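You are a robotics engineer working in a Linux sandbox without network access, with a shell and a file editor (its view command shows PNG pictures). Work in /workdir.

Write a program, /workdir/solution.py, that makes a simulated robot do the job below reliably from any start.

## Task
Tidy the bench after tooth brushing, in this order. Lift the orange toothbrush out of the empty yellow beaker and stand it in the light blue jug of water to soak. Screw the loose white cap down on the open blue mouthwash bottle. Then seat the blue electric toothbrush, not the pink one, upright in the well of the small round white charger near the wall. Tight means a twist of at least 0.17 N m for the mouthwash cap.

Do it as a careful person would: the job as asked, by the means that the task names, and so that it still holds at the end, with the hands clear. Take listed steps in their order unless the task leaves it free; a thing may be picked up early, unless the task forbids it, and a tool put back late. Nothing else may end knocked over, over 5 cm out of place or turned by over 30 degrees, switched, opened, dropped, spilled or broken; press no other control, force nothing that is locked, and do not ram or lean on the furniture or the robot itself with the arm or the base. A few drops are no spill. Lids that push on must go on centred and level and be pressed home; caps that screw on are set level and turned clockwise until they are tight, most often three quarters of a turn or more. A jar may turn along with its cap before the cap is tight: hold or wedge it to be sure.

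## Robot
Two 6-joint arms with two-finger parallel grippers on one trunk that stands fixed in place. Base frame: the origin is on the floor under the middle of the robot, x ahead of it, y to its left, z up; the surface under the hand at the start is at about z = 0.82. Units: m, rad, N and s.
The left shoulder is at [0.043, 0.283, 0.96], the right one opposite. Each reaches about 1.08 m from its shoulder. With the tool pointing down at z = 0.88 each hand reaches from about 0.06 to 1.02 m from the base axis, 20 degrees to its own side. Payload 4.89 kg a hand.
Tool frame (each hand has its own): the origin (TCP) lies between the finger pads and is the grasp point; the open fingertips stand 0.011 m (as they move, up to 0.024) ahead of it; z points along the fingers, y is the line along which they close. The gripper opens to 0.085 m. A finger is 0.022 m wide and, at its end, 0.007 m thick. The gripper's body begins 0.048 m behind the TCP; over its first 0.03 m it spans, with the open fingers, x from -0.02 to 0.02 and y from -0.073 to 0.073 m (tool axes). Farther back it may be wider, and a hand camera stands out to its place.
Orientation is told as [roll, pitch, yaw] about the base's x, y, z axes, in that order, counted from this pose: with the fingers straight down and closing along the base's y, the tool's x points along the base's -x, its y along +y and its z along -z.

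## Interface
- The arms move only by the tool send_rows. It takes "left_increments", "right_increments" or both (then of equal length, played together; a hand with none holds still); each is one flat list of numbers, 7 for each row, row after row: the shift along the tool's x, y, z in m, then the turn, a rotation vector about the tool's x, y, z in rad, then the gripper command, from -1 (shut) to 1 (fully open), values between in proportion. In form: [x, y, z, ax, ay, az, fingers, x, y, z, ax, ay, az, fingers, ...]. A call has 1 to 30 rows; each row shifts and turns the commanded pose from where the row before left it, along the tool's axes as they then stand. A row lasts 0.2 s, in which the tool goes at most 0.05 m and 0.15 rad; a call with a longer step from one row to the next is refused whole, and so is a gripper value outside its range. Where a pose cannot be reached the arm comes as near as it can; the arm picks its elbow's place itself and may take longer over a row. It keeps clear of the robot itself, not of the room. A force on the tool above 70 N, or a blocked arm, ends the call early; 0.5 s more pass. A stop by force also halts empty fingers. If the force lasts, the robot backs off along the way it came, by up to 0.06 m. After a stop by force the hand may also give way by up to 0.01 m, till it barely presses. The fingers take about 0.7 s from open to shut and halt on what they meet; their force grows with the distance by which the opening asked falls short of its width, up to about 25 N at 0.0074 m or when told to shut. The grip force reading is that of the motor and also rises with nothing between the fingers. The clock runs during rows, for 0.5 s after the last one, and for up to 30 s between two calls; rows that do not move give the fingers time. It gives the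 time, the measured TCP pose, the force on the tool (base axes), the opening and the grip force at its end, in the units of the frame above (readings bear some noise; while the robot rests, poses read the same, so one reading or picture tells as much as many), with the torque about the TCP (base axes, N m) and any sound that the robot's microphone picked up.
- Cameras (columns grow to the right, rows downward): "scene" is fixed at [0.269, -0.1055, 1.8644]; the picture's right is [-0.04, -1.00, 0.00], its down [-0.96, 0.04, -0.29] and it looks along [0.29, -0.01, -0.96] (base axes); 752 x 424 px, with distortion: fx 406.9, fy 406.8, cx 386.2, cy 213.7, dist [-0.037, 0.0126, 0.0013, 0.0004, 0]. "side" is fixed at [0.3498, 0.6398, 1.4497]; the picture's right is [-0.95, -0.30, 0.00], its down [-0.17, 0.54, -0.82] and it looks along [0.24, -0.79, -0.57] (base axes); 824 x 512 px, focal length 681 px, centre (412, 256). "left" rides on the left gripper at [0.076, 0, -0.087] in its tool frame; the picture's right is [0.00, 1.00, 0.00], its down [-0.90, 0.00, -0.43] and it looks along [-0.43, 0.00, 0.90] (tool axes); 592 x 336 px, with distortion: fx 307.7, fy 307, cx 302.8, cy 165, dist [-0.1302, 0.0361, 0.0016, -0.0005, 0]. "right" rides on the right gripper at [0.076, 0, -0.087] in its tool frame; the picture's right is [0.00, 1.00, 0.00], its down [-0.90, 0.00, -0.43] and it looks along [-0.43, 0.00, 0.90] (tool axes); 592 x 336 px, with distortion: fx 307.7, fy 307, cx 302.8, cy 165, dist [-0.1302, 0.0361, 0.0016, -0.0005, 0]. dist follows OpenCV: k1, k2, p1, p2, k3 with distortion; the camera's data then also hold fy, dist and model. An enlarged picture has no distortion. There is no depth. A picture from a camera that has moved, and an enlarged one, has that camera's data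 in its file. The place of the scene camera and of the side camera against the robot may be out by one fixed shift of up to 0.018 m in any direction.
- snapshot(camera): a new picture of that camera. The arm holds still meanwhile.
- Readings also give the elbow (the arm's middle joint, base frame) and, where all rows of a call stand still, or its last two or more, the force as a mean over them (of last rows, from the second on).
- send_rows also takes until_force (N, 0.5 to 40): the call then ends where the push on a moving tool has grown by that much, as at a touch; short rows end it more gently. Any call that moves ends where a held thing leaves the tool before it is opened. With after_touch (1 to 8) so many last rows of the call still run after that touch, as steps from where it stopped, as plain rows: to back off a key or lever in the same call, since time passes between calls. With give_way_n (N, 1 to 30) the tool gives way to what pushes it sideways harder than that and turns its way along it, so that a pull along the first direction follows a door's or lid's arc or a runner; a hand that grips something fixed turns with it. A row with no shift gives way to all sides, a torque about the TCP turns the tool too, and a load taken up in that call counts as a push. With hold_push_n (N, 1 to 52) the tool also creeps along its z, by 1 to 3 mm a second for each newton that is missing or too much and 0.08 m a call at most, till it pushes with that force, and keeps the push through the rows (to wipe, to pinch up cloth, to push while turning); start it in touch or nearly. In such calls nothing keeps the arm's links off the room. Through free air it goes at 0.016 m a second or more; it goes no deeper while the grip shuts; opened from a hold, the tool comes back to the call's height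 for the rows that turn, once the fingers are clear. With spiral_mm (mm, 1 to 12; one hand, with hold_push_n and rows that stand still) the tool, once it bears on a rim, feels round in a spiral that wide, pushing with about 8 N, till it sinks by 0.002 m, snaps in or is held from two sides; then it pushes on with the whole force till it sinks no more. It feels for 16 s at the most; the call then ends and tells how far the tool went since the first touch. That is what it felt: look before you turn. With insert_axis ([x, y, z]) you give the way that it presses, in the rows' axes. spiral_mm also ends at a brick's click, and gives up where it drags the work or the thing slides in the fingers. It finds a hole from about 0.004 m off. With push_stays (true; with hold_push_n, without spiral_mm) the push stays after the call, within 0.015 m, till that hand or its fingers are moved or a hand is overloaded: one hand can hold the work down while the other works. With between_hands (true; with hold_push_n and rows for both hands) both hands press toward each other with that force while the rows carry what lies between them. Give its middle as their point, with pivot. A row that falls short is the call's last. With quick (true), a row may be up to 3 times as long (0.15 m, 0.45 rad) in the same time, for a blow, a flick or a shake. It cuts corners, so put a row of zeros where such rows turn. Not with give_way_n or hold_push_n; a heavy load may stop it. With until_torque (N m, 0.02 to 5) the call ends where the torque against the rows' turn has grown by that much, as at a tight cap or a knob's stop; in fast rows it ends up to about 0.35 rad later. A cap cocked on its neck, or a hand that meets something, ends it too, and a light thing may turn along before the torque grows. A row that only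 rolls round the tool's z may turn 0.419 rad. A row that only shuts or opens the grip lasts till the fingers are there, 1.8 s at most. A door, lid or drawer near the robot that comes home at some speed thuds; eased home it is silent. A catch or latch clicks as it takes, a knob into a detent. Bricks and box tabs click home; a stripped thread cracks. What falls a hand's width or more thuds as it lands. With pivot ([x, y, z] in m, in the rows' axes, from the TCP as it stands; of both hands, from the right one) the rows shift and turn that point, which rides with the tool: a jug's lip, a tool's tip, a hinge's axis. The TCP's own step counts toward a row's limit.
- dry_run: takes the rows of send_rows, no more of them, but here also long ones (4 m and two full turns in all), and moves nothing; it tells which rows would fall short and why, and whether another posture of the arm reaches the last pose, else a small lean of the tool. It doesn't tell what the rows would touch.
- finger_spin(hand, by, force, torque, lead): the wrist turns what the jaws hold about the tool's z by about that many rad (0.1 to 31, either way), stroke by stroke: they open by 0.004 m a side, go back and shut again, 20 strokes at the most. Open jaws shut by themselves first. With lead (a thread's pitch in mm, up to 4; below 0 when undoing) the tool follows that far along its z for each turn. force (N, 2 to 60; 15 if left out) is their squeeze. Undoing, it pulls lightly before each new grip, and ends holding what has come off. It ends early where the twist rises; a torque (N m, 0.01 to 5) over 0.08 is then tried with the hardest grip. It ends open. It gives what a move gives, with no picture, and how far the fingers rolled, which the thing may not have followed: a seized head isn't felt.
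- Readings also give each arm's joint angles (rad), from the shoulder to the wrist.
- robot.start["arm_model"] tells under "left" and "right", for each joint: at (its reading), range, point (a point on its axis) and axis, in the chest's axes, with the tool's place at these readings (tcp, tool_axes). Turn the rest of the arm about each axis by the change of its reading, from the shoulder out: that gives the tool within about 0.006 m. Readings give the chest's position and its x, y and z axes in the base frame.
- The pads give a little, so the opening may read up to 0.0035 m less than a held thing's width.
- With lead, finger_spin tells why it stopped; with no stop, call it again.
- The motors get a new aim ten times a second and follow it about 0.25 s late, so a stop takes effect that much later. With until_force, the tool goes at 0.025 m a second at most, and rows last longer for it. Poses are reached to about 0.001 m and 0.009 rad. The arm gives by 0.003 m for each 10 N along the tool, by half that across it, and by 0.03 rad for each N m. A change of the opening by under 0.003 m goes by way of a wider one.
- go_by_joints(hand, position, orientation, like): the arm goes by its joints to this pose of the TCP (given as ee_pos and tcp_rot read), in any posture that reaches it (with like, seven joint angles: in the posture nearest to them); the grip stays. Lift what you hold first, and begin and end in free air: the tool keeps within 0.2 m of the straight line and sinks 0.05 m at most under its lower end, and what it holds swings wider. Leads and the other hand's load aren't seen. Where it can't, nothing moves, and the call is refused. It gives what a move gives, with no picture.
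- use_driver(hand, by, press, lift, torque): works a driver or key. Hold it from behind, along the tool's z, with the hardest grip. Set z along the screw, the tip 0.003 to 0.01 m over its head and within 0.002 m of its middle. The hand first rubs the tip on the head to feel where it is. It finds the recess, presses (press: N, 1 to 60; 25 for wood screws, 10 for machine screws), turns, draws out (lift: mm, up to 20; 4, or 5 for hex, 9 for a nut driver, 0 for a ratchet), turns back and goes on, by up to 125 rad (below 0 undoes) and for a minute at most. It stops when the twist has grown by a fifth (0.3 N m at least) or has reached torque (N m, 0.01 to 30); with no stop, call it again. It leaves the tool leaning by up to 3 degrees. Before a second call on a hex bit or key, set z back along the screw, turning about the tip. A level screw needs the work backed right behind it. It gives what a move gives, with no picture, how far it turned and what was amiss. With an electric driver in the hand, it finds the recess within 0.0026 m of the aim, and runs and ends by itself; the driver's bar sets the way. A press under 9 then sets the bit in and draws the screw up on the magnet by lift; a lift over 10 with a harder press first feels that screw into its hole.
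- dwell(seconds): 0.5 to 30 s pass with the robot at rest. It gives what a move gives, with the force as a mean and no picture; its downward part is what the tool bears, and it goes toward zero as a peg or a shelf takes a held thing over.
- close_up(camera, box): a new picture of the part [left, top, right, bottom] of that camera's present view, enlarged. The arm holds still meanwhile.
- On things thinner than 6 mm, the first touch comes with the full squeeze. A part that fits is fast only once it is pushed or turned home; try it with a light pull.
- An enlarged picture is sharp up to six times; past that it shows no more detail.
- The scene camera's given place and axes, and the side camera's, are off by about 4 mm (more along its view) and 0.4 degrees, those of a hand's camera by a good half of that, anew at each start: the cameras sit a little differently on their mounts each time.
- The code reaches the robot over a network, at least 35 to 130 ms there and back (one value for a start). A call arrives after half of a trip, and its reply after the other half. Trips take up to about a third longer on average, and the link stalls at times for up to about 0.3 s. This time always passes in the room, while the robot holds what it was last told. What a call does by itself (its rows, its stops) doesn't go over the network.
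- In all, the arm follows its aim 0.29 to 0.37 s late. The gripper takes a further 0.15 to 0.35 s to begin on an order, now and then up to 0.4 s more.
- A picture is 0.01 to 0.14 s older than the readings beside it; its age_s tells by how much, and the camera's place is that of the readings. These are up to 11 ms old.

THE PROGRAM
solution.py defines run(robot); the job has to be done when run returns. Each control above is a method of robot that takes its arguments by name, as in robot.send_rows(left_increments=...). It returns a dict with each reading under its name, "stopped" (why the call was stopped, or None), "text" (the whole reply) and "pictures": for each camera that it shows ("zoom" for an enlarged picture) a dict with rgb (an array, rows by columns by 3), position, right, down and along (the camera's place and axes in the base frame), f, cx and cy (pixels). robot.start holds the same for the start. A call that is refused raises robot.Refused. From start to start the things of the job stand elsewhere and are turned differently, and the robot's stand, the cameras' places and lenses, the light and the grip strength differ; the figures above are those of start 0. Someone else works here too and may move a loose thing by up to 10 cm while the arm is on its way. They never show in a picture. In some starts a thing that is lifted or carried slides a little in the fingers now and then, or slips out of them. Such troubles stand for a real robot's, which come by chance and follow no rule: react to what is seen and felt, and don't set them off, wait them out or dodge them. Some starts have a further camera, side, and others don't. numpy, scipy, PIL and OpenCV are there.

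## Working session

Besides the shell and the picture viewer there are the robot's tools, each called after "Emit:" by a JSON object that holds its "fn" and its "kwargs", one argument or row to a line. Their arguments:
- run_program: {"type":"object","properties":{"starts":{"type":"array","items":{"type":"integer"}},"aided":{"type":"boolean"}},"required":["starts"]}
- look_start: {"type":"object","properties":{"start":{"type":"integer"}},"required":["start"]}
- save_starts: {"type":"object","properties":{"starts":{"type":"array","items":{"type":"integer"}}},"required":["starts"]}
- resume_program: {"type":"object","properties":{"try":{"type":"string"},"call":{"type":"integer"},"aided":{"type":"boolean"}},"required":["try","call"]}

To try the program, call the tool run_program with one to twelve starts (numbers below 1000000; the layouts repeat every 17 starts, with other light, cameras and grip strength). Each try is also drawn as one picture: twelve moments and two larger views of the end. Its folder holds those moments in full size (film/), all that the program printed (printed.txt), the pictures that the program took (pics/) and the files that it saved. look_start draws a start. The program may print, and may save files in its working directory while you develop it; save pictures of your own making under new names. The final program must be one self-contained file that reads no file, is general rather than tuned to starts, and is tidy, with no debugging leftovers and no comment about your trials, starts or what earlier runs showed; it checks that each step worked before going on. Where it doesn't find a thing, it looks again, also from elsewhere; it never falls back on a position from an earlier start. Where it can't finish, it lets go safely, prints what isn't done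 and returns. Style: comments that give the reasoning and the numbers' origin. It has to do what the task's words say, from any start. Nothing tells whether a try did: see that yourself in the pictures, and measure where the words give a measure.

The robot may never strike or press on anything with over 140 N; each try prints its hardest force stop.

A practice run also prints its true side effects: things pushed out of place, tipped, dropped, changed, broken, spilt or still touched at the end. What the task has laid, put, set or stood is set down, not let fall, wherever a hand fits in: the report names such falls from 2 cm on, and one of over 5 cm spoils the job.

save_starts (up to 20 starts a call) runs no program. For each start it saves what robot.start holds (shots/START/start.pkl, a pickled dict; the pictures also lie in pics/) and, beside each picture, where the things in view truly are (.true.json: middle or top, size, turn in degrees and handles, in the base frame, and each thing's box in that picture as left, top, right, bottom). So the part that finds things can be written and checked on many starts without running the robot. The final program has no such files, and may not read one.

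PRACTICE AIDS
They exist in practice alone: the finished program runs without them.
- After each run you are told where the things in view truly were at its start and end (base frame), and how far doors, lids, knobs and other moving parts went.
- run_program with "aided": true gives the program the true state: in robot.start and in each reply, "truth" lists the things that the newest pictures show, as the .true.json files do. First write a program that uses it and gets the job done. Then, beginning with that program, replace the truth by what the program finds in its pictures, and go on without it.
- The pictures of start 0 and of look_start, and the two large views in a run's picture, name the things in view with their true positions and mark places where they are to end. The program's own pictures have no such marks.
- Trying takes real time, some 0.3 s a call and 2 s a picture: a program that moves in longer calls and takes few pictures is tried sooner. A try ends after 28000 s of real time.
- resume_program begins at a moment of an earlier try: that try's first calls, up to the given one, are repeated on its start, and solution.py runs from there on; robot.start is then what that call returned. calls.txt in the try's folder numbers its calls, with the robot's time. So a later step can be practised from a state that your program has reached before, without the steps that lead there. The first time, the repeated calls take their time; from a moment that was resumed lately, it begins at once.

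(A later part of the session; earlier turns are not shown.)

```bash
cd /workdir && cat dev/dbg.py dev/p1b_things.py dev/p2_vision.py
```

```text
#DBG
import pickle, time
LOG=[];SCORES={};TRUTH={}
def dump():
    pickle.dump(LOG,open('log.pkl','wb'))
def note_truth(reply):
    for t in reply.get('truth') or []:
        n,size=t['name'],t.get('size',[0])
        if n=='mouthwash cap' and max(size)>.034 or n=='mouthwash bottle' and max(size)>.13: continue
        if n=='electric toothbrush':
            if 'pink' not in TRUTH and round(t['centre'][1]*1000)%10==5: TRUTH['pink']=t
            if 'pink' in TRUTH and np.linalg.norm(np.subtract(t['centre'],TRUTH['pink']['centre']))<.01: continue
        TRUTH[n]=t
def truth(n):
    t=TRUTH.get({'jug':'jug','bottle':'mouthwash bottle','cap':'mouthwash cap','charger':'toothbrush charger well','orange toothbrush':'toothbrush'}.get(n,n))
    return t and (t.get('centre',t.get('top')),t.get('yaw'),t.get('tilt'))
np.set_printoptions(precision=4,suppress=True,linewidth=160)
#END


# ---------------------------------------------------------------------------
# The things of the job. Sizes are measured off close pictures of them. Hues are
# in degrees, in pictures balanced so that the bench comes out grey.
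# ---------------------------------------------------------------------------
class Colour(NamedTuple):
    hue: float
    spread: float       # half way to the nearest hue on the bench that is not meant
    vivid: float        # least saturation

    @property
    def paled(self):
        """Gloss pales a face that is turned to the light; once a thing is found, such faces count too."""
        return self._replace(vivid=0.6 * self.vivid)


class Disc(NamedTuple):
    """A round thing, known by one level circle on it."""
    name: str
    radius: float
    height: float
    shade: str          # the circle's inside against its outside: 'light', 'dark' or 'colour'
    colour: Colour      # None for white or grey
    outline: tuple      # (radius, top) of the posts that cover the thing


class Rod(NamedTuple):
    """A brush. Its foot is the end that it is to stand on; it is gripped near the other."""
    name: str
    colour: Colour
    radius: float
    length: float
    coloured: tuple     # the stretch that has the colour, counted from the foot
    widths: tuple       # (distance from the foot, width of the colour there)
    grip: float         # from the foot
    opening: float      # of the fingers as they come and go
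    angles: tuple       # between fingers and brush, the best first
    lean: float         # away from the hand as it is let go


JUG = Disc('jug', 0.0495, BENCH + 0.15, 'colour', Colour(203, 12, 0.14), ((0.052, BENCH + 0.15), (0.09, BENCH + 0.13)))
MOUTH = Disc('bottle', 0.0105, BENCH + 0.108, 'dark', Colour(194, 10, 0.3), ((0.022, BENCH + 0.08), (0.015, BENCH + 0.112)))
CAP = Disc('cap', 0.015, BENCH + 0.018, 'light', None, ((0.015, BENCH + 0.018),))
WELL = Disc('charger', 0.0168, BENCH + 0.04, 'dark', None, ((0.04, BENCH + 0.055),))
ORANGE = Rod('orange toothbrush', Colour(29, 8, 0.52), radius=0.006, length=0.182, coloured=(0.025, 0.182),
             widths=((0, 0.003), (0.024, 0.003), (0.028, 0.006), (0.076, 0.007), (0.086, 0.012), (0.094, 0.005),
                     (0.117, 0.005), (0.123, 0.013), (0.182, 0.011)),
             grip=0.157, opening=0.04, angles=(45, 55, 65, 75), lean=6)
ELECTRIC = Rod('electric toothbrush', Colour(214, 9, 0.22), radius=0.0143, length=0.243, coloured=(0, 0.155),
               widths=((0, 0.027), (0.11, 0.029), (0.148, 0.022), (0.158, 0), (0.217, 0), (0.222, 0.008), (0.243, 0.008)),
               grip=0.138, opening=0.05, angles=(48, 58, 42), lean=0)


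# ---------------------------------------------------------------------------
# Pictures. Only the hand cameras are used: they go where the view is clear,
# and the robot can measure their mounting error itself.
# ---------------------------------------------------------------------------
def blur(image, sigma):
    return cv2.GaussianBlur(image, (0, 0), sigma)


class View:
    """One picture without its distortion, and where it was taken from."""

    def __init__(self, picture, arm, robot_balls):
        self.arm = arm
        self.stated = (np.array(picture['position'], float),
                       np.column_stack([picture['right'], picture['down'], picture['along']]))
        # The stated centre counts from the picture's corner, OpenCV's from the first pixel's middle.
        self.lens = np.array([[picture['f'], 0, picture['cx'] - 0.5],
                              [0, picture.get('fy', picture['f']), picture['cy'] - 0.5], [0, 0, 1]])
        self.rgb = np.asarray(picture['rgb'], np.float32)[..., :3]
        if picture.get('dist') is not None:
            self.rgb = cv2.undistort(self.rgb, self.lens, np.array(picture['dist'], float))
        self.grey = np.log(self.rgb.mean(2) + 8)         # in logs, edges look alike in any light
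        self.clear = np.ones_like(self.grey)             # 0 where the robot hides the room
        self.clear[:2], self.clear[-2:], self.clear[:, :2], self.clear[:, -2:] = 0, 0, 0, 0
        for ball, depth in zip(robot_balls, self.local(robot_balls[:, :3])[:, 2]):
            if depth > ball[3] + 0.01:
                centre = self.pixels(ball[:3]).clip(-9999, 9999).astype(int)
                cv2.circle(self.clear, tuple(centre.tolist()), int(self.lens[0, 0] * (ball[3] + 0.003) / depth), 0, -1)

    def shows(self, colour):
        """How well each pixel matches a colour, from 0 to 1, once the bench is made grey."""
        hue, saturation, _ = cv2.split(cv2.cvtColor(blur(self.rgb, 0.7) / self.arm.tint, cv2.COLOR_RGB2HSV))
        if colour is None:
            return ((0.22 - saturation) / 0.1).clip(0, 1)
        off = np.abs((hue - colour.hue + 180) % 360 - 180)
        return ((colour.spread - off) / 4 + 0.5).clip(0, 1) * ((saturation - colour.vivid) / 0.12 + 0.5).clip(0, 1)

    def frame(self, mount=None):
        (position, axes), mount = self.stated, self.arm.mount if mount is None else mount
        return position + axes @ mount[:3], axes @ Rotation.from_rotvec(mount[3:]).as_matrix()

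    @property
    def position(self):
        return self.frame()[0]

    def local(self, points):
        position, axes = self.frame()
        return (np.asarray(points) - position) @ axes

    def pixels(self, points):
        seen = self.local(points) @ self.lens.T
        return seen[..., :2] / np.maximum(seen[..., 2:], 1e-6)

    def rays(self, pixels, mount=None):
        pixels = np.asarray(pixels, float)
        flat = np.concatenate([pixels, np.ones_like(pixels[..., :1])], -1)
        return flat @ np.linalg.inv(self.lens).T @ self.frame(mount)[1].T

    def at_height(self, pixels, height, mount=None):
        position, rays = self.frame(mount)[0], self.rays(pixels, mount)
        return position + rays * ((height - position[2]) / rays[..., 2])[..., None]

    def on(self, grid, image):
        """The image as it lies on a plane in the room."""
        position, axes = self.frame()
        warp = self.lens @ axes.T @ np.column_stack([grid.across, grid.down, grid.corner - position])
        return cv2.warpPerspective(image, warp, grid.size, flags=cv2.INTER_LINEAR | cv2.WARP_INVERSE_MAP)


class Grid:
    """A raster of square cells on a plane; by default level, columns along x and rows along y."""

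    def __init__(self, middle, extent, cell, across=(1, 0, 0), down=(0, 1, 0)):
        self.cell, self.across, self.down = cell, cell * np.array(across, float), cell * np.array(down, float)
        self.size = tuple(2 * int(round(e / cell)) + 1 for e in np.broadcast_to(extent, 2))
        self.corner = np.asarray(middle, float) - self.size[0] // 2 * self.across - self.size[1] // 2 * self.down

    def point(self, row, column):
        return self.corner + np.multiply.outer(row, self.down) + np.multiply.outer(column, self.across)


def peak(score):
    """Row and column of the highest score, to a fraction of a cell, and that score."""
    index = np.array(np.unravel_index(np.argmax(score), score.shape))
    best, fine = float(score[tuple(index)]), index.astype(float)
    for axis, step in enumerate(np.eye(2, dtype=int)):
        if 0 < index[axis] < score.shape[axis] - 1:
            before, after = score[tuple(index - step)], score[tuple(index + step)]
            fine[axis] += (after - before) / (2 * (2 * best - before - after) + 1e-12)
    return (*fine, best)


def calibrate(views):
    """The camera's shift and turn off its stated place, from the bench's marbling.

    The stated place is some 2 mm and 0.25 degrees off. Views with the hand turned
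    different ways then disagree on where a patch of bench lies; the true mount is
    the one that makes them agree.
    """
    grid, half, slack = Grid([0.5, np.mean([v.position[1] for v in views]), BENCH], (0.25, 0.45), 0.001), 20, 10
    plans = []
    for view in views:
        grey, clear = view.on(grid, view.grey), view.on(grid, view.clear)
        marbling = blur(grey, 1.2) - blur(grey, 7)
        # Marbling is faint. Strong contrast belongs to things, which stand off the plane.
        spoilt = ((np.abs(marbling) > 0.12) | (clear < 1)).astype(np.uint8)
        plans.append((marbling, cv2.dilate(spoilt, np.ones((2 * half + 5,) * 2, np.uint8))))
    matches, edge = [], half + slack
    for (a, (first, spoilt_a)), (b, (second, spoilt_b)) in itertools.combinations(zip(views, plans), 2):
        spots = []
        for r, c in itertools.product(range(edge, grid.size[1] - edge, 30), range(edge, grid.size[0] - edge, 30)):
            if not (spoilt_a[r, c] or spoilt_b[r, c]):
                row, column, score = peak(cv2.matchTemplate(second[r - edge:r + edge, c - edge:c + edge],
                                                            first[r - half:r + half, c - half:c + half],
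                                                            cv2.TM_CCOEFF_NORMED))
                if score > 0.6:
                    spots.append([grid.point(r, c), grid.point(r + row - slack, c + column - slack)])
        if spots:
            matches.append((a, a.pixels(np.array(spots)[:, 0]), b, b.pixels(np.array(spots)[:, 1])))
    spread = np.array([0.0025] * 3 + [deg(0.25)] * 3)

    def misfit(unknown):
        gaps = [a.at_height(in_a, BENCH, unknown * spread) - b.at_height(in_b, BENCH, unknown * spread)
                for a, in_a, b, in_b in matches]
        return np.concatenate([*(gap[:, :2].ravel() / 0.002 for gap in gaps), unknown])
    fit = least_squares(misfit, np.zeros(6), loss='soft_l1', f_scale=0.5)
    #DBG
    print('   calibrate', sum(len(m[1]) for m in matches), (fit.x * spread * 1000).round(1), np.median(np.abs(fit.fun)).round(2))
    #END
    return fit.x * spread


def stereo(a, b):
    """Heights of what view a shows, from a view b taken level beside it.

    Laid flat on the bench, the two pictures differ only where something stands
    off it: by base * h / (H - h) along the line between the cameras, H being their
    height. Returns the grid and a height for each cell, NaN where there is no match.
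    """
    base, above, cell = apart(a.position, b.position), a.position[2] - BENCH, 0.0018
    along = heading(bearing(b.position - a.position))
    # Search from the floor up to 0.31 m above the bench.
    least, most = (int(base * h / (above - h) / cell) for h in (-BENCH - 0.1, 0.31))
    grid = Grid(a.at_height(a.lens[:2, 2], BENCH) - along * most * cell / 2, (0.55 + most * cell / 2, 0.45), cell,
                along, np.cross(UP, along))
    plans, clear = [], [view.on(grid, view.clear) >= 1 for view in (a, b)]
    for seed, view in enumerate((a, b)):
        logs = np.log(view.rgb + 8)
        plan = view.on(grid, logs - np.median(logs[view.clear > 0], 0)) * 90 + 170
        noise = np.random.default_rng(seed).integers(0, 255, plan.shape)    # hidden parts must match nothing
        plans.append(np.where(clear[seed][..., None], plan, noise).clip(0, 255).astype(np.uint8))
    matcher = cv2.StereoSGBM_create(least, (most - least) // 16 * 16 + 16, 5, P1=150, P2=1200, disp12MaxDiff=1,
                                    preFilterCap=31, uniquenessRatio=15, speckleWindowSize=40, speckleRange=2)
    shift = matcher.compute(*plans) / 16
    rows, columns = np.indices(shift.shape)
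    sound = (shift >= least) & clear[0] & clear[1][rows, (columns - shift).astype(int).clip(0, grid.size[0] - 1)]
    return grid, np.where(sound, BENCH + above * shift * cell / (base + shift * cell), np.nan).astype(np.float32)


def surface_points(row):
    """Points on whatever stands on the bench, from a row of views.

    One pair alone makes stray points. A point is kept where two pairs or more
    agree on it, and more agree than see through it to something lower.
    """
    pairs = [(a.position, *stereo(a, b)) for a, b in [*zip(row, row[1:]), *zip(row[1:], row)]]
    points = []
    for eye, grid, heights in pairs:
        rows, columns = np.nonzero(heights > BENCH + 0.012)
        points.append(eye + (grid.point(rows, columns) - eye) * ((eye[2] - heights[rows, columns]) / (eye[2] - BENCH))[:, None])
    points = np.vstack(points)
    points = points[np.unique((points / 0.003).astype(int) @ [1, 2000, 4000000], return_index=True)[1]]
    agree, doubt = np.zeros((2, len(points)))
    for eye, grid, heights in pairs:
        flat = eye + (points - eye) * ((eye[2] - BENCH) / (eye[2] - points[:, 2:]))
        cells = [(flat - grid.corner) @ step / grid.cell ** 2 for step in (grid.down, grid.across)]
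        highest = cv2.dilate(np.nan_to_num(heights, nan=-1), np.ones((3, 3), np.uint8))
        here, near = (ndimage.map_coordinates(image, cells, order=0, cval=np.nan) for image in (heights, highest))
        agree += np.fmin(np.abs(here - points[:, 2]), np.abs(near - points[:, 2])) < 0.007
        doubt += np.isfinite(here) & (near < points[:, 2] - 0.012)
    return np.vstack(clusters(points[(agree >= 3) & (agree > doubt)], 0.006, 30))


def bench_tint(views):
    """The bench's colour in this camera and light. It fills the brighter part of a survey picture."""
    pixels = np.vstack([view.rgb[view.clear > 0][::7] for view in views])
    return np.median(pixels[pixels.sum(1) > np.percentile(pixels.sum(1), 60)], 0)


def overlay(views, grid, images):
    """The mean of the images as laid on a plane: what is on that plane comes out sharp.

    Where only one of many views sees a cell, the mean there is toned down.
    """
    seen = sum(view.on(grid, view.clear) for view in views)
    total = sum(view.on(grid, image * view.clear) for view, image in zip(views, images))
    return total / np.maximum(seen, min(len(views), 3))


def face(view, disc):
    """An image in which the disc is lighter than what surrounds it."""
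    return view.shows(disc.colour) if disc.shade == 'colour' else view.grey * (1 if disc.shade == 'light' else -1)


def find_discs(views, disc, middle, extent):
    """The places within `extent` of `middle` where the disc fits, the best first.

    The score is the share of its outline along which the picture's slope points to
    the centre, so it does not depend on the light; the colour inside weighs it.
    """
    cells = 8                                           # to the radius
    grid = Grid([*middle[:2], disc.height], np.add(extent, disc.radius), disc.radius / cells)
    colours, slopes, seen = [view.shows(disc.colour) for view in views], 0, 0
    for view, colour in zip(views, colours):
        pixel = np.linalg.norm(view.position - [*middle[:2], disc.height]) / view.lens[0, 0]
        image = blur(face(view, disc), max(0.4, grid.cell / pixel / 3))
        slope = np.array(np.gradient(blur(view.on(grid, image), 0.8)))
        # Where a white thing should be, anything coloured is just in the way.
        weight = cv2.erode(view.on(grid, view.clear * (1 if disc.colour else colour)), np.ones((3, 3), np.uint8))
        slopes, seen = slopes + weight * slope / np.sqrt(np.sum(slope ** 2, 0) + 0.015 ** 2), seen + weight
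    slopes /= np.maximum(seen, min(len(views), 3))
    offsets = np.mgrid[-cells - 2:cells + 3, -cells - 2:cells + 3].astype(np.float32)
    radii = np.hypot(*offsets) + 1e-6
    ring = np.exp(-(radii - cells) ** 2)
    score = -sum(cv2.filter2D(slope, -1, ring * offset / radii / ring.sum(), borderType=cv2.BORDER_CONSTANT)
                 for slope, offset in zip(slopes, offsets))
    score *= (2 * blur(overlay(views, grid, colours), cells / 2)).clip(0, 1)
    spots = []
    while len(spots) < 12 and score.max() > 0.3:
        row, column, best = peak(score)
        spots.append(grid.point(row, column))
        cv2.circle(score, (int(column), int(row)), 2 * cells, 0, -1)
        #DBG
        SCORES[tuple(spots[-1])] = round(best, 2)
        #END
    return spots


def edges(view, image, starts, ends):
    """Where the image falls most steeply on each line from start to end; hidden lines are left out."""
    shares = np.linspace(0, 1, 61)
    pixels = view.pixels(starts[:, None] + (ends - starts)[:, None] * shares[:, None])
    profile, clear = (ndimage.map_coordinates(i, pixels[..., ::-1].transpose(2, 0, 1), order=1) for i in (image, view.clear))
    fall = -ndimage.gaussian_filter1d(profile, 2, axis=1, order=1, mode='nearest')
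    # The middle of the steepest stretch is steadier than its one steepest step.
    nearby = np.abs(np.arange(len(shares)) - fall.argmax(1)[:, None]) <= 6
    weight = (fall - 0.6 * fall.max(1, keepdims=True)).clip(0) * nearby + 1e-12
    share = weight @ shares / weight.sum(1)
    return (starts + (ends - starts) * share[:, None])[(clear.min(1) > 0.99) & (fall.max(1) > 0.002)]


def fit_disc(view, disc, spot):
    """The disc's centre from its edge in an enlarged picture; None unless that edge is a true circle."""
    spokes = turn(UP, np.linspace(0, 2 * np.pi, 90, endpoint=False)) @ [disc.radius, 0, 0]
    rim = edges(view, blur(face(view, disc), 1), spot + 0.8 * spokes, spot + 1.2 * spokes)[:, :2]
    if len(rim) < 33:
        return None
    fit = least_squares(lambda c: (np.linalg.norm(rim - c[:2], axis=1) - c[2]) / disc.radius,
                        [*spot[:2], disc.radius], loss='cauchy', f_scale=0.015)
    #DBG
    print('     fit', disc.name, fit.x, 'on', np.sum(np.abs(fit.fun) < 0.025), 'of', len(rim))
    #END
    if np.sum(np.abs(fit.fun) < 0.025) < 33 or abs(fit.x[2] / disc.radius - 1) > 0.12:
        return None
    return np.array([*fit.x[:2], spot[2]])


def crossing(views, points):
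    """Where the lines of sight to the points meet, and by how much they miss it."""
    aside = [np.eye(3) - np.outer(*[unit(point - view.position)] * 2) for view, point in zip(views, points)]
    spot = np.linalg.solve(sum(aside), sum(a @ point for a, point in zip(aside, points)))
    return spot, max(np.linalg.norm(a @ (spot - point)) for a, point in zip(aside, points))


class Line(NamedTuple):
    """Where a brush is: its foot, and the direction from its top to its foot."""
    foot: np.ndarray
    axis: np.ndarray

    def at(self, along):
        return self.foot - np.multiply.outer(along, self.axis)

    def balls(self, rod):
        return beads(*self.at([rod.radius, rod.length - rod.radius]), rod.radius, 0.012)

    def seen_from(self, pose):
        """The same line in the frame of a tool at that pose."""
        return Line((self.foot - pose[:3]) @ tool_axes(pose), self.axis @ tool_axes(pose))

    def placed(self, pose):
        """The way back: from the tool's frame to the base's."""
        return Line(pose[:3] + tool_axes(pose) @ self.foot, tool_axes(pose) @ self.axis)


def find_rod(views, rod, middle, extent, cell, shun=()):
    """Roughly where the brush is, either way round, or None; it is not sought within the posts to `shun`.

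    The cells that have its colour in nearly all views make up its body.
    """
    images = [np.dstack([view.shows(rod.colour) * view.clear, view.clear]) for view in views]
    points = []
    for height in np.arange(BENCH, BENCH + 0.21, cell):
        grid = Grid([*middle[:2], height], extent, cell)
        coloured, seen = cv2.split(sum(view.on(grid, image) for view, image in zip(views, images)))
        points.append(grid.point(*np.nonzero(coloured > 0.72 * np.maximum(seen, 3))))
    points = np.vstack(points)
    if len(points) and shun:
        points = points[gap_to_posts(dots(points), shun) > 0.01]
    # A white patch or key parts the colour; cells of 0.012 m bridge such gaps.
    for own in clusters(points, 0.012, 30)[:5]:
        centre = own.mean(0)
        axes = np.linalg.svd(own - centre, full_matrices=False)[2]
        along, aside = (own - centre) @ axes[0], (own - centre) @ axes[2]
        ends = np.percentile(along, [0.2, 99.8])
        #DBG
        print('   rod',rod.name,len(own),(centre+np.outer(ends,axes[0])).round(4).tolist(),'len',np.ptp(ends).round(3),'std',((own-centre)@axes.T).std(0).round(4),'skew',ends.sum().round(3))
        #END
        if 0.035 < np.ptp(ends) < 0.26 and aside.std() < 0.6 * rod.radius + 0.002:
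            return Line(centre + (np.mean(ends) + np.mean(rod.coloured)) * axes[0], axes[0])
    return None


def mid_plane(view, colour, radius, a, b, reach):
    """The normal of the plane from the camera through the middle of a coloured rod, or None.

    The rod is sought within `reach` of the line from a to b. Both its edges are
    blurred alike, so its middle is truer than either.
    """
    cell, across = 0.0005, unit(np.cross(b - a, a - view.position))
    grid = Grid((a + b) / 2, (reach + 3 * radius, np.linalg.norm(b - a) / 2), cell, across, unit(b - a))
    shares, sigma = np.linspace(0, 1, 40), 0.8 * radius / cell
    rows = np.round(shares * (grid.size[1] - 1)).astype(int)
    clear = ndimage.minimum_filter1d(view.on(grid, view.clear)[rows], int(2.5 * radius / cell), axis=1)
    # 1 on the middle of a band as wide as the rod, 0 on a wide patch of the colour.
    ridge = -ndimage.gaussian_filter1d(view.on(grid, view.shows(colour.paled))[rows], sigma, order=2) * sigma ** 2 / 0.46
    columns = grid.size[0] // 2 + np.arange(-int(reach / cell), int(reach / cell) + 1)
    lines = [np.arange(len(rows)), columns[:, None, None] * (1 - shares) + columns[:, None] * shares]
    total = ndimage.map_coordinates(ridge.clip(0) * clear, np.broadcast_arrays(*lines), order=1).sum(-1)
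    first, last, best = peak(total)
    #DBG
    print('     mid_plane', np.round([(first - len(columns) // 2) * .5, (last - len(columns) // 2) * .5, best / 40, clear[:, grid.size[0] // 2].mean()], 2))
    #END
    if best < 0.15 * len(rows) or max(abs(first - len(columns) // 2), abs(last - len(columns) // 2)) > reach / cell - 1:
        return None
    return unit(np.cross(*(grid.point(rows[[0, -1]], columns[0] + np.array([first, last])) - view.position)))


def slide_rod(views, rod, line):
    """The line slid along itself till the width of the colour beside it matches the brush's; and how well."""
    cell, gain = 0.001, 0
    model = np.interp(np.arange(-0.01, rod.length + 0.01, cell), *zip(*rod.widths), left=0, right=0)
    middle = line.at(rod.length / 2)
    for view in views:
        across = np.cross(line.axis, unit(middle - view.position))
        grid = Grid(middle, (rod.length / 2 + 0.1, 1.6 * rod.radius), cell, -line.axis, unit(across))
        width = (cell * view.on(grid, view.shows(rod.colour.paled)).sum(0)).clip(max=model.max())
        weight = view.on(grid, view.clear).min(0) * (across @ across)    # a view square on tells most
        gain = gain + 2 * np.correlate(weight * width, model) - np.correlate(weight, model ** 2)
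    return line._replace(foot=line.at(cell * (np.argmax(gain) - len(gain) // 2))), gain.max()


def fit_rod(views, rod, line, reach):
    """Where the planes through the brush from several cameras meet; None if they do not."""
    ends, eyes = line.at(rod.coloured), np.array([view.position for view in views])
    normals = [mid_plane(view, rod.colour, rod.radius, *ends, reach) for view in views]
    if any(normal is None for normal in normals):
        return None
    normals, aside = np.array(normals), np.linalg.svd(line.axis[None])[2][1:]
    misses = np.sum(normals * eyes, 1)[:, None] - normals @ ends.T
    shifts, _, rank, _ = np.linalg.lstsq(normals @ aside.T, misses, rcond=0.2)
    ends, miss = ends + shifts.T @ aside, np.abs(normals @ aside.T @ shifts - misses).max()
    #DBG
    print('     fit_rod rank', rank, 'of', len(normals), 'miss', round(miss * 1000, 1))
    #END
    if rank < 2 or miss > 0.002:
        return None
    axis = unit(ends[0] - ends[1])
    return Line(ends[0] + rod.coloured[0] * axis, axis)


def locate_rod(views, rod, middle, shun):
    """Where the brush is, from three views of the place; None if they do not agree."""
    line = find_rod(views, rod, middle, 0.16, 0.003, shun)
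    line = line and fit_rod(views, rod, line, 0.025)
    if line is None:
        return None
    ways = [line, Line(line.at(sum(rod.coloured)), -line.axis)]
    # A brush that stands up at all stands on its foot; one that lies may point either way.
    line, _ = max((slide_rod(views, rod, way) for way in ways if way.axis[2] < 0.7), key=lambda fit: fit[1])
    return fit_rod(views, rod, line, 0.008)
```

```bash
cd /workdir && sed -n 198,226p dev/p1_motion.py; cat dev/p3_sight.py
```

```text
        self.tool = Rotation.from_matrix(np.array(model['tool_axes']).T).as_matrix()
        self.wrist = w = p[4] + a[4] * ((p[5] - p[4]) @ a[4])    # where the last two axes cross
        elbow = p[2] + a[1] * ((p[1] - p[2]) @ a[1])

        def beyond(start, end):             # a joint's housing ends past the crossing of the axes
            return end + 0.018 * unit(end - start)
        self.links = {1: np.vstack([beads(p[1], elbow, 0.062), beads(elbow, p[2], 0.062)]),
                      2: beads(p[2], p[3], 0.046),
                      3: beads(beyond(p[4], p[3]), p[4], 0.046),
                      4: np.vstack([beads(beyond(w, p[4]), w, 0.046), beads(p[5], beyond(p[5], w), 0.046)])}

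    def balls(self, joints):
        axes, origins, out = np.tile(np.eye(3), (len(joints), 1, 1)), np.zeros((len(joints), 3)), []
        for i in range(5):
            step = turn(self.axes[i], joints[:, i] - self.home[i])
            origins = origins + np.einsum('nij,nj->ni', axes, self.points[i] - step @ self.points[i])
            axes = axes @ step
            if i in self.links:
                out.append(place(self.links[i], origins, axes))
        return np.concatenate(out, 1)

    def solve(self, poses):
        """Joint angles for the poses in the posture of the start, and the room each has to spare."""
        p, a, across = self.points, self.axes, self.axes[1]

        def flat(v, axis):
            return v - np.multiply.outer(v @ axis, axis)
        spin = tool_axes(poses) @ self.tool.T
        # The wrist keeps a fixed offset from the plane of the arm, which gives the first joint.


# ---------------------------------------------------------------------------
# Looking
# ---------------------------------------------------------------------------
HEADINGS = deg(np.arange(-180, 180, 15))


class Sight:
    """Takes the cameras where they see, and keeps the room's map up to date."""

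    def __init__(self, link, room, arms):
        self.link, self.room, self.arms = link, room, arms
        self.spots = {}             # for each thing, where it may be, the likeliest first

    def picture(self, arm, spot=None, extent=None):
        """A picture from where the arm stands, enlarged on `extent` around `spot` if that is given."""
        box, balls = None, np.vstack([arm.balls, arm.other.balls])
        if spot is not None:
            lens, eye = self.link.robot.start['pictures'][arm.name], arm.to_base(CAMERA_AT)
            balls = balls[np.linalg.norm(balls[:, :3] - eye, axis=1) < np.linalg.norm(spot - eye)]
            local = (spot - eye) @ camera_axes(arm.pose)
            flat = local[:2] / local[2]
            middle = [lens['cx'], lens['cy']] + lens['f'] * flat * (1 + lens['dist'][0] * flat @ flat)
            size = np.array(lens['rgb'].shape[1::-1])
            # Enlarging shows no more detail past six times.
            half = size * max(1.15 * lens['f'] * extent / local[2] / size[1], 1 / 12)
            if half[1] < size[1] / 2.5:
                middle = middle.clip(half, size - half)
                box = np.round([*(middle - half), *(middle + half)]).astype(int).tolist()
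        if box:
            picture = self.link.call('close_up', camera=arm.name, box=box)['pictures']['zoom']
        else:
            picture = self.link.call('snapshot', camera=arm.name)['pictures'][arm.name]
        #DBG
        LOG.append(dict(arm=arm.name, picture=picture, balls=balls, spot=spot, pose=arm.pose, mount=arm.mount, tint=arm.tint, truth=dict(TRUTH), by=[f.name for f in __import__('traceback').extract_stack()[-5:-1]], t=self.link.readings['t']))
        #END
        return View(picture, arm, balls)

    # ----- the whole bench -----
    def sweep(self, arm):
        """Two rows of views over the arm's half of the bench, and two with the hand turned."""
        def shot(x, y, z, yaw, slant):
            arm.travel(view_pose(np.array([x, y * arm.side, z]), 0, deg(yaw), deg(slant)))
            return self.picture(arm)
        arm.other.park()
        arm.park()
        # From 0.5 m up, a row over the front of the bench and one over its middle see all
        # of it, up to the wall. Steps of 0.08 m keep neighbours alike enough to match.
        stations = np.arange(0.48, -0.01, -0.08)
        front = [shot(0.3, y, 1.33, 0, 22) for y in stations]
        back = [shot(0.58, y, 1.33, 0, 33) for y in stations[::-1]]
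        turned = [shot(0.45, y, 1.28, yaw * arm.side, 15) for y, yaw in ((0.4, -70), (0.15, 70))]
        return front, back, turned

    def survey(self, things):
        """Look over the whole bench, find the things roughly, and map the rest."""
        views, points = [], []
        for arm in self.arms[::-1]:
            front, back, turned = self.sweep(arm)
            if arm.tint is None:
                arm.tint, arm.mount = bench_tint(front), calibrate(front[1::2] + turned)
            views += front[::2] + back[::2] + turned
            points += [surface_points(front), surface_points(back)]
        points = np.vstack(points)
        self.room.reset(points)

        def solid(disc, spot):      # a true disc has points at its own height, and few above
            heights = points[np.hypot(*(points - spot)[:, :2].T) < disc.radius + 0.008, 2] - disc.height
            return np.sum(np.abs(heights) < 0.007) > max(50, np.sum(heights > 0.02))
        whole = np.array([0.65, 0.0]), (0.45, 0.7)
        for thing in things:
            if isinstance(thing, Disc):
                spots = [spot for spot in find_discs(views, thing, *whole) if solid(thing, spot)][:3]
                if spots:
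                    self.room.stand(thing, spots[0])
            else:
                line = find_rod(views, thing, *whole, 0.004, self.blue_things())
                spots = [] if line is None else [line.at(np.mean(thing.coloured))]
            self.spots[thing.name] = spots
            #DBG
            print('  survey', thing.name, [(s.round(3).tolist(), SCORES.get(tuple(s))) for s in self.spots[thing.name]], truth(thing.name))
            #END
        self.room.chart()
        #DBG
        print('  wall', self.room.wall); LOG.append(dict(points=points.astype(np.float32)))
        #END

    def blue_things(self):
        """The posts of the things whose colour is near that of the electric brush."""
        return [post for disc in (JUG, MOUTH) for post in self.room.posts.get(disc.name, [])[:1]]

    def known(self, thing):
        if not self.spots.get(thing.name):
            raise Trouble(f'the {thing.name} is not to be seen')
        return self.spots[thing.name][0]

    def nearest_arm(self, thing):
        return self.arms[int(self.known(thing)[1] < 0)]

    # ----- one thing -----
    def approach(self, arm, thing, spot, radius, distance, wish):
        """Aim the camera at the spot from about that distance, with a clear view of `radius` around it.

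        `wish` scores the lines of sight: 1 outweighs a narrow place, or a view that is partly hidden.
        """
        arm.asked = FULL_OPEN
        choices = np.array(list(itertools.product(distance + np.array([0, 0.06, 0.13, 0.22]), HEADINGS,
                                                  deg([4, 14, 24, 34, 44, 56, 68]))))
        poses = np.array([view_pose(spot, *choice) for choice in choices])
        sights = camera_axes(poses)[:, :, 2]
        scores = wish(sights) - 1.5 * (choices[:, 0] - distance)
        scores -= 0.03 * np.abs(wrap(poses[:, 3] - arm.pose[3])) + 0.1 * np.linalg.norm(poses[:, :3] - arm.pose[:3], axis=1)
        shares = np.linspace(0.1, 0.85, 25)[:, None]
        cones = np.concatenate([spot - shares * (choices[:, :1] * sights)[:, None],
                                np.broadcast_to(radius * (1 - shares), (len(poses), len(shares), 1))], 2)
        hidden = np.minimum(self.room.gap(cones, (thing.name, 'bench')), gap_to_balls(cones, arm.other.balls))
        gaps = arm.gaps(poses)
        scores += 20 * gaps.clip(max=0.03) + 40 * hidden.clip(max=0.002)
        # A mere look is not worth a narrow passage.
        arm.travel_to_best(poses, np.where(gaps > 0.018, scores, -np.inf), narrow=0.012)

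    @staticmethod
    def new_side(spot, slant, earlier):
        """The wish for a view slanted so many degrees off plumb, and well away from the earlier ones."""
        def wish(sights):
            between = [np.arccos((sights @ unit(spot - view.position)).clip(-1, 1)) for view in earlier]
            return (-0.4 * np.abs(np.arccos(-sights[:, 2]) - deg(slant))
                    - sum(3 * (deg(1.3 * slant) - angle).clip(0) for angle in between))
        return wish

    def spot_disc(self, arm, disc, guess):
        """The disc as seen from where the arm stands: the view, and its centre or None.

        It is first sought where it was, then as far off as someone may have moved it.
        """
        disc = disc._replace(height=guess[2])
        for extent in (0.012, 0.115):
            view = self.picture(arm, guess, disc.radius + extent)
            for spot in find_discs([view], disc, guess, extent)[:2]:
                if extent > 0.1 or apart(spot, guess) > 0.008:
                    view = self.picture(arm, spot, disc.radius + 0.012)
                centre = fit_disc(view, disc, spot)
                if centre is not None:
                    return view, centre
        return view, None

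    def disc(self, arm, disc):
        """The disc's centre, from two enlarged pictures taken from different sides."""
        for rank, guess in enumerate(self.spots.get(disc.name, [])):
            tried, sightings = [], []
            for _ in range(2 if rank else 4):
                self.approach(arm, disc, guess, disc.radius, 0.2 + 2 * disc.radius,
                              self.new_side(guess, 8 if disc is JUG else 20, tried))
                view, centre = self.spot_disc(arm, disc, guess)
                tried.append(view)
                if centre is None:
                    continue
                for other_view, other_centre in sightings:
                    spot, miss = crossing([other_view, view], [other_centre, centre])
                    #DBG
                    print('  disc', disc.name, arm.name, spot, 'miss', round(miss * 1000, 2), truth(disc.name))
                    #END
                    if miss < 0.001 + disc.radius / 30 and abs(spot[2] - disc.height) < 0.003 + disc.radius / 4:
                        return self.note(disc, spot)
                sightings.append((view, centre))
                guess = centre
        raise Trouble(f'the {disc.name} is not to be seen')

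    def note(self, disc, spot):
        self.spots[disc.name] = [spot]
        self.room.stand(disc, spot)
        return spot

    def disc_stays(self, arm, disc):
        """Whether the disc is still where it was; one slanting view is good to about 2 mm."""
        known = self.known(disc)
        centre = self.spot_disc(arm, disc, known)[1]
        #DBG
        print('  stays', disc.name, centre, known, truth(disc.name))
        #END
        if centre is not None and apart(centre, known) > 0.003 + disc.radius / 10:
            self.note(disc, centre)
            return False
        return centre is not None

    def other_sees(self, arm, disc):
        """Whether the other hand, looking past this one, sees the disc still where it was."""
        self.approach(arm.other, disc, self.known(disc), disc.radius, 0.25, self.new_side(self.known(disc), 25, []))
        return self.disc_stays(arm.other, disc)

    def rod_stays(self, arm, rod, line):
        """Whether the hand, about to grip, sees the brush still where it was."""
        view, ends = self.picture(arm), line.at(rod.coloured)
        normal = mid_plane(view, rod.colour, rod.radius, *ends, 0.008)
        #DBG
        print('  stays', rod.name, normal is not None and (ends - view.position) @ normal, slide_rod([view], rod, line)[0].foot - line.foot, truth(rod.name))
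        #END
        return (normal is not None and np.abs((ends - view.position) @ normal).max() < 0.004
                and np.linalg.norm(slide_rod([view], rod, line)[0].foot - line.foot) < 0.01)

    def rod(self, arm, rod):
        """Where a brush stands or lies, from three sides whose views agree."""
        guess, views = self.known(rod), []
        while len(views) < 6:
            self.approach(arm, rod, guess + 0.02 * UP, 0.005, 0.28, self.new_side(guess, 40, views[-3:]))
            views.append(self.picture(arm))
            for pair in itertools.combinations(views[-4:-1], 2):
                line = locate_rod([*pair, views[-1]], rod, guess, self.blue_things())
                if line:
                    #DBG
                    print('  rod', rod.name, line.at([0, rod.length / 2, rod.length]).ravel(), truth(rod.name))
                    #END
                    self.spots[rod.name] = [line.at(np.mean(rod.coloured))]
                    self.room.lay(rod, line)
                    self.room.chart()
                    if apart(self.known(rod), guess) > 0.04:
                        raise Trouble(f'the {rod.name} has been moved')    # and perhaps what it lies on
                    return line
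        raise Trouble(f'the {rod.name} is not to be seen')

    def held(self, arm, rod, line):
        """Where a held brush is: it can slide and pivot between the pads.

        The hand's own camera looks along those pads and cannot tell, so the other hand looks from the side.
        """
        closing, middle, own, tried = arm.axes[:, 1], line.at(np.mean(rod.coloured)), self.picture(arm), []
        for _ in range(3):
            self.approach(arm.other, rod, middle, 0.02, 0.3,
                          lambda sights: 1.5 * np.abs(sights @ closing) + self.new_side(middle, 20, tried)(sights))
            tried.append(self.picture(arm.other, middle, 0.13))
            for pivot in deg([0, 25, -25, 50, -50]):
                axis = turn(closing, pivot) @ line.axis
                found = fit_rod([own, tried[-1]], rod, Line(line.at(rod.grip) + rod.grip * axis, axis), 0.045)
                # Whatever else has the colour does not pass between the pads.
                if found and np.linalg.norm(np.cross(found.foot - line.at(rod.grip), found.axis)) < 0.018:
                    found = slide_rod(tried[-1:], rod, found)[0]
                    #DBG
                    print('  held', rod.name, 'foot moved', (found.foot - line.foot) * 1000, 'turned', np.degrees(angle_about(closing, line.axis, found.axis)).round(1), 'mid', found.at(rod.length / 2), truth(rod.name))
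                    #END
                    return found
        raise Trouble(f'the {rod.name} is not to be seen in the hand')
```

```bash
cd /workdir && cat dev/p4_job.py
```

```text
# ---------------------------------------------------------------------------
# The job
# ---------------------------------------------------------------------------
ENOUGH = 0.018          # a gap at which a grip is as good as one in the open
HOVER = 0.035           # a brush waits this far over a rim, so that the rim can be seen under it
BOTTLE_RADIUS = 0.022
SHUT_CAP = CAP._replace(name='bottle', height=BENCH + 0.112, outline=MOUTH.outline)
OVER_CAP = 0.011        # the TCP over the cap's top: the pads then cover 13 of its 18 mm
# Side holds on the bottle as (height, pitch): camera underneath, or on top. Both
# keep the hand just off the bench and its pads below the bottle's shoulder.
HOLDS = ((BENCH + 0.053, deg(58)), (BENCH + 0.05, deg(-70)))
STROKE = 5              # steps of HEADINGS, 75 degrees: more would swing the hand into the other
TIGHT = 0.22            # N m; the job asks for 0.17, and the wrist reads to about 0.03


def side_holds(spot):
    """Each side hold from each heading. The bottle's axis lies 0.01 m ahead of the TCP, where the pads are."""
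    return np.array([make_pose([*spot[:2], height] - 0.01 * np.sign(pitch) * heading(yaw), yaw, pitch)
                     for height, pitch in HOLDS for yaw in HEADINGS])


def top_grips(spot, top):
    """The grip from above, at each heading, on a cap whose top is at that height."""
    return np.array([make_pose([*spot[:2], top + OVER_CAP], yaw, 0) for yaw in HEADINGS])


def bottle_balls(spot):
    return beads([*spot[:2], BENCH + 0.01], [*spot[:2], MOUTH.height - 0.015], BOTTLE_RADIUS)


class Job:
    def __init__(self, robot):
        self.link, self.room = Link(robot), Room()
        self.arms = left, right = Arm('left', self.link, self.room), Arm('right', self.link, self.room)
        left.other, right.other = right, left
        self.sight = Sight(self.link, self.room, self.arms)
        self.put_back = {}      # for each arm that holds something, how it would put that down again

    # ----- gripping -----
    def take(self, arm, name, widths, load):
        """Shut the fingers, and check by their opening that they hold the thing."""
        opening, width = arm.asked, arm.set_fingers(0)
        if not widths[0] < width < widths[1]:
            self.release(arm, max(opening, min(FULL_OPEN, width + 0.02)))
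            raise Trouble(f'the fingers shut to {width:.3f} m, so they missed the {name}')
        arm.bear(load)
        self.room.posts.pop(name, None)

    def release(self, arm, opening):
        """Open, and draw back along the fingers."""
        arm.set_fingers(opening)
        arm.load = None
        self.put_back.pop(arm, None)
        arm.move(backed(arm.pose, 0.06), step=0.015)

    # ----- the two brushes -----
    def stances(self, arm, rod, disc, held, floor):
        """Poses that stand the brush on `floor`, and the gap at each; `held` is in the tool frame."""
        pitch = np.arctan2(held.axis[0], held.axis[2]) - deg(rod.lean)
        poses = np.array([make_pose(floor, yaw, pitch) for yaw in deg(np.arange(-180, 180, 7.5))])
        poses[:, :3] -= tool_axes(poses) @ held.foot
        hovering = raised(poses, disc.height + HOVER - floor[2])
        gaps = np.minimum(arm.entry_gaps(poses, rod.opening, (disc.name, rod.name, 'arm', 'load')),
                          arm.gaps(hovering, rod.opening, (rod.name, 'arm', 'load')))
        return poses, np.where(gaps > NARROW, gaps, -np.inf)

    def plan_grip(self, arm, rod, disc, line, floor):
        """The clearest grip on the brush from which it can also be stood on `floor`."""
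        dip, best = np.arcsin(-line.axis[2]), (-np.inf, None)
        for rank, angle in enumerate(deg(rod.angles)):
            # The fingers close square to the brush, with the camera on the side of its foot.
            pitch = angle + dip - np.pi / 2
            yaws = deg(np.arange(-180, 180, 7.5)) if dip > deg(85) else [wrap(bearing(line.axis) + np.pi)]
            poses = np.array([backed(make_pose(line.at(rod.grip), yaw, pitch), 0.008) for yaw in yaws])
            # On the bench, the pads' lowest corner must stay 2 mm above it.
            corner = poses[0, 2] - fingertip(0) * np.cos(pitch) - 0.011 * abs(np.sin(pitch))
            poses[:, 2] += max(0, BENCH + 0.002 - corner)
            gaps = arm.entry_gaps(poses, rod.opening, (rod.name,))
            grip = poses[np.argmax(gaps)]
            standing = self.stances(arm, rod, disc, line.seen_from(grip), floor)[1]
            score = min(gaps.max(), standing.max(), ENOUGH) - 0.002 * rank
            #DBG
            print('    grip', np.degrees(grip[3:]).round(), gaps.max().round(3), 'stand', standing.max().round(3))
            #END
            if gaps.max() > NARROW and score > best[0]:
                best = score, grip
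        if best[1] is None:
            raise Trouble(f'there is no room to take the {rod.name} to the {disc.name}')
        return best[1]

    def pick_brush(self, arm, rod, disc, floor):
        """Grip the brush and lift it clear; returns where it is in the tool frame."""
        line = self.sight.rod(arm, rod)
        grip = self.plan_grip(arm, rod, disc, line, floor)
        arm.asked = rod.opening
        arm.travel(backed(grip, 0.06))
        if not self.sight.rod_stays(arm, rod, line):
            raise Trouble(f'the {rod.name} has been moved')
        arm.move(grip, step=0.015)
        arm.settle(grip)
        self.take(arm, rod.name, (rod.radius, 2 * rod.radius + 0.004), line.balls(rod))
        held = line.seen_from(arm.pose)
        arm.move(raised(grip, 0.06), step=0.012)
        return held

    def stand_brush(self, rod, disc, depth):
        """Take a brush and stand it `depth` below the rim of the jug or the charger."""
        arm = self.sight.nearest_arm(disc)
        arm.other.park()
        floor = self.sight.disc(arm, disc) - depth * UP
        held = self.pick_brush(arm, rod, disc, floor)
        waiting, hovering = arm.pose, False
        for _ in range(8):
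            if hovering and not self.sight.other_sees(arm, disc):
                arm.other.park()
                arm.travel(waiting)
                floor, hovering = self.sight.disc(arm.other, disc) - depth * UP, False
            line = self.sight.held(arm, rod, held.placed(arm.pose))
            held = line.seen_from(arm.pose)
            arm.bear(line.balls(rod))
            arm.other.park()
            poses, gaps = self.stances(arm, rod, disc, held, floor)
            scores = gaps - 0.005 * np.abs(wrap(poses[:, 3] - arm.pose[3]))
            above = raised(poses, depth + HOVER)
            best = np.argmax(scores)
            if not (hovering and arm.miss(above[best]) < 0.008):
                arm.travel_to_best(above, scores)
                hovering = True
            elif self.lower_brush(arm, poses[best], depth):
                self.release(arm, rod.opening)
                self.room.posts[rod.name] = [(*floor[:2], disc.radius + 0.02 * bool(rod.lean), floor[2] + rod.length)]
                #DBG
                self.sight.picture(arm); print('  end', truth(rod.name), truth(disc.name))
                #END
                return
        raise Trouble(f'the {rod.name} would not go into the {disc.name}')

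    def lower_brush(self, arm, stance, depth):
        """Lower the brush till it stands; if it lands on anything but the floor, lift it again."""
        arm.settle(raised(stance, depth + 0.01))
        stopped = arm.follow([raised(stance, min(depth + 0.01, 0.03))], step=0.005, until_force=3)
        stopped = stopped or arm.feel_down(arm.pose[2] - stance[2] + 0.012, 2.5)
        #DBG
        print('  short by', arm.pose[2] - stance[2], arm.read('ft_force'), arm.width)
        #END
        # Half the depth of the well tells its floor from its rim.
        if stopped and abs(arm.pose[2] - stance[2]) < 0.013:
            return True
        arm.move(raised(arm.pose, stance[2] + depth + HOVER - arm.pose[2]), step=0.012)
        return False

    def soak_brush(self):
        self.stand_brush(ORANGE, JUG, 0.146)

    def dock_brush(self):
        self.stand_brush(ELECTRIC, WELL, 0.026)

    # ----- the cap -----
    def stroke_gaps(self, turner, spot, skip=(), **options):
        """For each heading, the least gap in a stroke on the cap that begins there."""
        poses = top_grips(spot, SHUT_CAP.height)
        gaps = np.minimum(*(turner.gaps(raised(poses, by), 0.04, ('bottle', 'cap', *skip), **options) for by in (0, 0.06)))
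        # A stroke must not cross the wrist's stop, where the last joint's angle jumps.
        roll = turner.linkage.solve(poses)[0][:, 5]
        return np.where(np.abs(roll - np.roll(roll, STROKE)) < np.pi,
                        np.min([np.roll(gaps, k) for k in range(STROKE + 1)], 0), -1)

    def plan_hold(self, mouth, cap):
        """Which hand holds the bottle, and where it brings it so that the other can pick and turn the cap.

        The plan with the widest least gap wins, a carry of 0.1 m costing as much as 5 mm
        of gap; most often none is needed. Returns the holder, its pose before and after
        the carry, and the yaw at which the strokes begin.
        """
        grips, best = side_holds(mouth), (NARROW - 0.015, None)
        entries = {arm: arm.entry_gaps(grips, 0.07, ('bottle', 'arm')).clip(max=ENOUGH) for arm in self.arms}
        swings = np.abs(wrap(grips[:, None, 3] - grips[:, 3])) + 9 * (grips[:, None, 4] != grips[:, 4])
        shifts = np.array(list(itertools.product(np.arange(-10, 11) * 0.025, np.arange(-10, 11) * 0.025, [0])))
        for shift in sorted(shifts, key=np.linalg.norm):
            spot, toll = mouth + shift, 0.05 * np.linalg.norm(shift)
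            # The bench is known to reach as far forward as the bottle and the cap stand.
            if ENOUGH - toll <= best[0] or spot[0] < min(mouth[0], cap[0]) - 0.001:
                continue
            path = self.room.gap(np.array([bottle_balls(p) for p in np.linspace(mouth, spot, 20)]), ('bottle', 'bench'))
            if path.min() < min(0.012, path[0] - 0.001):
                continue
            ends = side_holds(spot)
            for holder in self.arms:
                alone = min(entries[holder].max(), self.stroke_gaps(holder.other, spot, ('arm',)).max())
                if alone < max(NARROW, best[0] + toll):
                    continue
                bounds = np.minimum.outer(entries[holder], holder.gaps(ends, 2 * BOTTLE_RADIUS, ('bottle', 'arm')))
                bounds = np.where(swings < deg(80), bounds.clip(max=alone), -1)
                # The holder's wrist is least in the way on the side away from the other arm.
                facing = tool_axes(ends)[:, :, 2] @ unit(holder.other.linkage.points[0] - spot)
                tolls = toll + 0.003 * swings + 0.004 * (0.3 - facing).clip(0)
                for i, j in zip(*np.unravel_index(np.argsort(tolls - bounds, None)[:12], bounds.shape)):
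                    if bounds[i, j] < max(NARROW, best[0] + tolls[i, j] + 0.0005):
                        break
                    way = holder.linkage.unwound(np.array([grips[i], ends[j]]))
                    others = holder.body_at(tuple(ends[j]), 2 * BOTTLE_RADIUS)
                    strokes = self.stroke_gaps(holder.other, spot, other=others)
                    picks = holder.other.entry_gaps(top_grips(cap, CAP.height), 0.045, ('bottle', 'cap'),
                                                    other=np.vstack([others, bottle_balls(spot) + [0, 0, 0, 0.006]]))
                    gap = min(bounds[i, j], strokes.max(), picks.max(),
                              holder.gaps(dense(way, 0.02, 0.15), 2 * BOTTLE_RADIUS, ('bottle', 'arm')).min())
                    if gap > NARROW and gap - tolls[i, j] > best[0]:
                        best = gap - tolls[i, j], (holder, way, HEADINGS[np.argmax(strokes)])
                        #DBG
                        print('    plan', holder.name, shift[:2], np.degrees(way[:, 3:]).ravel().round(), 'bound %.3f strokes %.3f picks %.3f gap %.3f' % (bounds[i, j], strokes.max(), picks.max(), gap))
                        #END
        if best[1] is None:
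            raise Trouble('there is no room to hold the bottle and turn its cap')
        return best[1]

    def carry_bottle(self, holder, goal):
        """Along the bench, 4 mm above it: an open bottle must have nowhere to fall."""
        if holder.miss(goal) > 0.01:
            holder.other.park()
            holder.move(raised(holder.pose, 0.004), raised(goal, 0.004), step=0.01, swing=0.07)
            holder.feel_down(0.008, 2)
            # Let go for a moment, so that it stands flat on the bench whatever it did in the fingers.
            holder.set_fingers(0.055)
            holder.settle(goal)
            holder.set_fingers(0)

    def pick_cap(self, turner, first):
        cap = self.sight.disc(turner, CAP)
        grips = top_grips(cap, CAP.height)
        gaps = turner.entry_gaps(grips, 0.045, ('cap',))
        scores = np.where(gaps > 0.002, gaps.clip(max=0.03) - 0.002 * np.abs(wrap(HEADINGS - first)), -np.inf)
        turner.asked = 0.045
        grip = grips[turner.travel_to_best(raised(grips, 0.06), scores)]
        if not self.sight.disc_stays(turner, CAP):
            raise Trouble('the cap has been moved')
        turner.move(grip, step=0.015)
        turner.settle(grip)
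        self.take(turner, 'cap', (0.025, 0.033), np.array([[*cap[:2], CAP.height - 0.006, CAP.radius]]))
        #DBG
        self.probe(turner, 'taken')
        #END
        turner.move(raised(grip, 0.03), step=0.012)
        #DBG
        self.probe(turner, 'lifted')
        #END

    #DBG
    def probe(self, arm, tag):
        self.sight.picture(arm, arm.to_base([0, 0, OVER_CAP]), 0.03); t = truth('cap')
        print('  cap', tag, t, t and arm.to_tool(t[0]), arm.width, truth('bottle'))
    #END

    def screw_cap(self, turner, mouth, first):
        def at(height):
            return make_pose([*mouth[:2], height], first, 0)
        on_rim = MOUTH.height + 0.018 + OVER_CAP
        turner.travel(at(on_rim + 0.03))
        turner.move(at(on_rim + 0.012))
        turner.settle(at(on_rim + 0.012))
        #DBG
        self.probe(turner, 'over')
        #END
        turner.feel_down(0.03, 2.5)
        touch = turner.pose[2]
        r = turner.send([np.zeros(6)] * 3, hold_push_n=8, spiral_mm=4)
        #DBG
        self.probe(turner, 'set'); print('  touch', touch - on_rim, 'sank', touch - turner.pose[2], turner.pose, r['text'].split('\n')[-1][:300])
        #END
        turned = 0
        while turned < deg(900):
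            before = turner.pose[3]
            stopped = turner.send([[0, 0, 0, 0, 0, deg(7.5)]] * 2 * STROKE, hold_push_n=5, until_torque=TIGHT)['stopped']
            turned += wrap(before - turner.pose[3])
            #DBG
            print('  stroke', np.degrees(turned).round(), turner.pose[:3], turner.read('ft_force'), turner.read('torque')[2], turner.other.read('torque')[2])
            #END
            if stopped:
                break
            height = max(turner.pose[2], SHUT_CAP.height + OVER_CAP)
            turner.set_fingers(0.04)
            turner.move(at(height))
            turner.settle(at(height))
            if not 0.025 < turner.set_fingers(0) < 0.033:
                raise Trouble('the cap is no longer on the neck')
        #DBG
        for _ in range(2): self.link.call('dwell', seconds=0.5); print('   twist', turner.read('torque')[2], turner.other.read('torque')[2])
        #END
        self.release(turner, 0.045)

    def cap_bottle(self):
        looker = self.sight.nearest_arm(MOUTH)
        looker.other.park()
        mouth = self.sight.disc(looker, MOUTH)
        #DBG
        t0 = time.process_time()
        #END
        holder, (home, work), first = self.plan_hold(mouth, self.sight.known(CAP))
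        turner = holder.other
        #DBG
        print('  hold', holder.name, home[:3], np.degrees(home[3:]), work[:3], np.degrees(work[3:]), 'first', np.degrees(first), 'time', round(time.process_time() - t0, 1))
        #END
        turner.park()
        holder.asked = 0.07
        holder.travel(backed(home, 0.06))
        if not self.sight.other_sees(holder, MOUTH):
            raise Trouble('the bottle has been moved')
        turner.park()
        holder.move(home, step=0.012)
        self.take(holder, 'bottle', (0.039, 0.047), bottle_balls(mouth))
        neck = holder.to_tool(mouth)
        self.carry_bottle(holder, work)
        self.sight.note(MOUTH, holder.to_base(neck))
        mouth = self.sight.disc(turner, MOUTH)
        self.pick_cap(turner, first)
        self.screw_cap(turner, mouth, first)
        self.sight.spots['bottle'] = [np.array([*mouth[:2], SHUT_CAP.height])]
        self.sight.disc(turner, SHUT_CAP)
        self.carry_bottle(holder, home)
        self.sight.note(MOUTH, holder.to_base(neck))
        self.release(holder, 0.07)


def run(robot):
    job = Job(robot)
    #DBG
    things = (JUG, MOUTH, CAP, WELL, ORANGE, ELECTRIC)
    try:
        job.sight.survey(things)
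        for step in (job.soak_brush, job.cap_bottle, job.dock_brush):
            for attempt in range(2):
                try:
                    step(); print('DONE', step.__name__, job.link.readings['t'], time.process_time()); break
                except Trouble as e:
                    print('TROUBLE', step.__name__, e)
                    for a in job.arms:
                        job.sight.picture(a)
                    if any(a.load is not None and a.width > .004 for a in job.arms): return
                    for a in job.arms: a.load = None; a.rise()
                    job.sight.survey(things)
        for a in job.arms: a.park()
    finally: dump()
    #END
```

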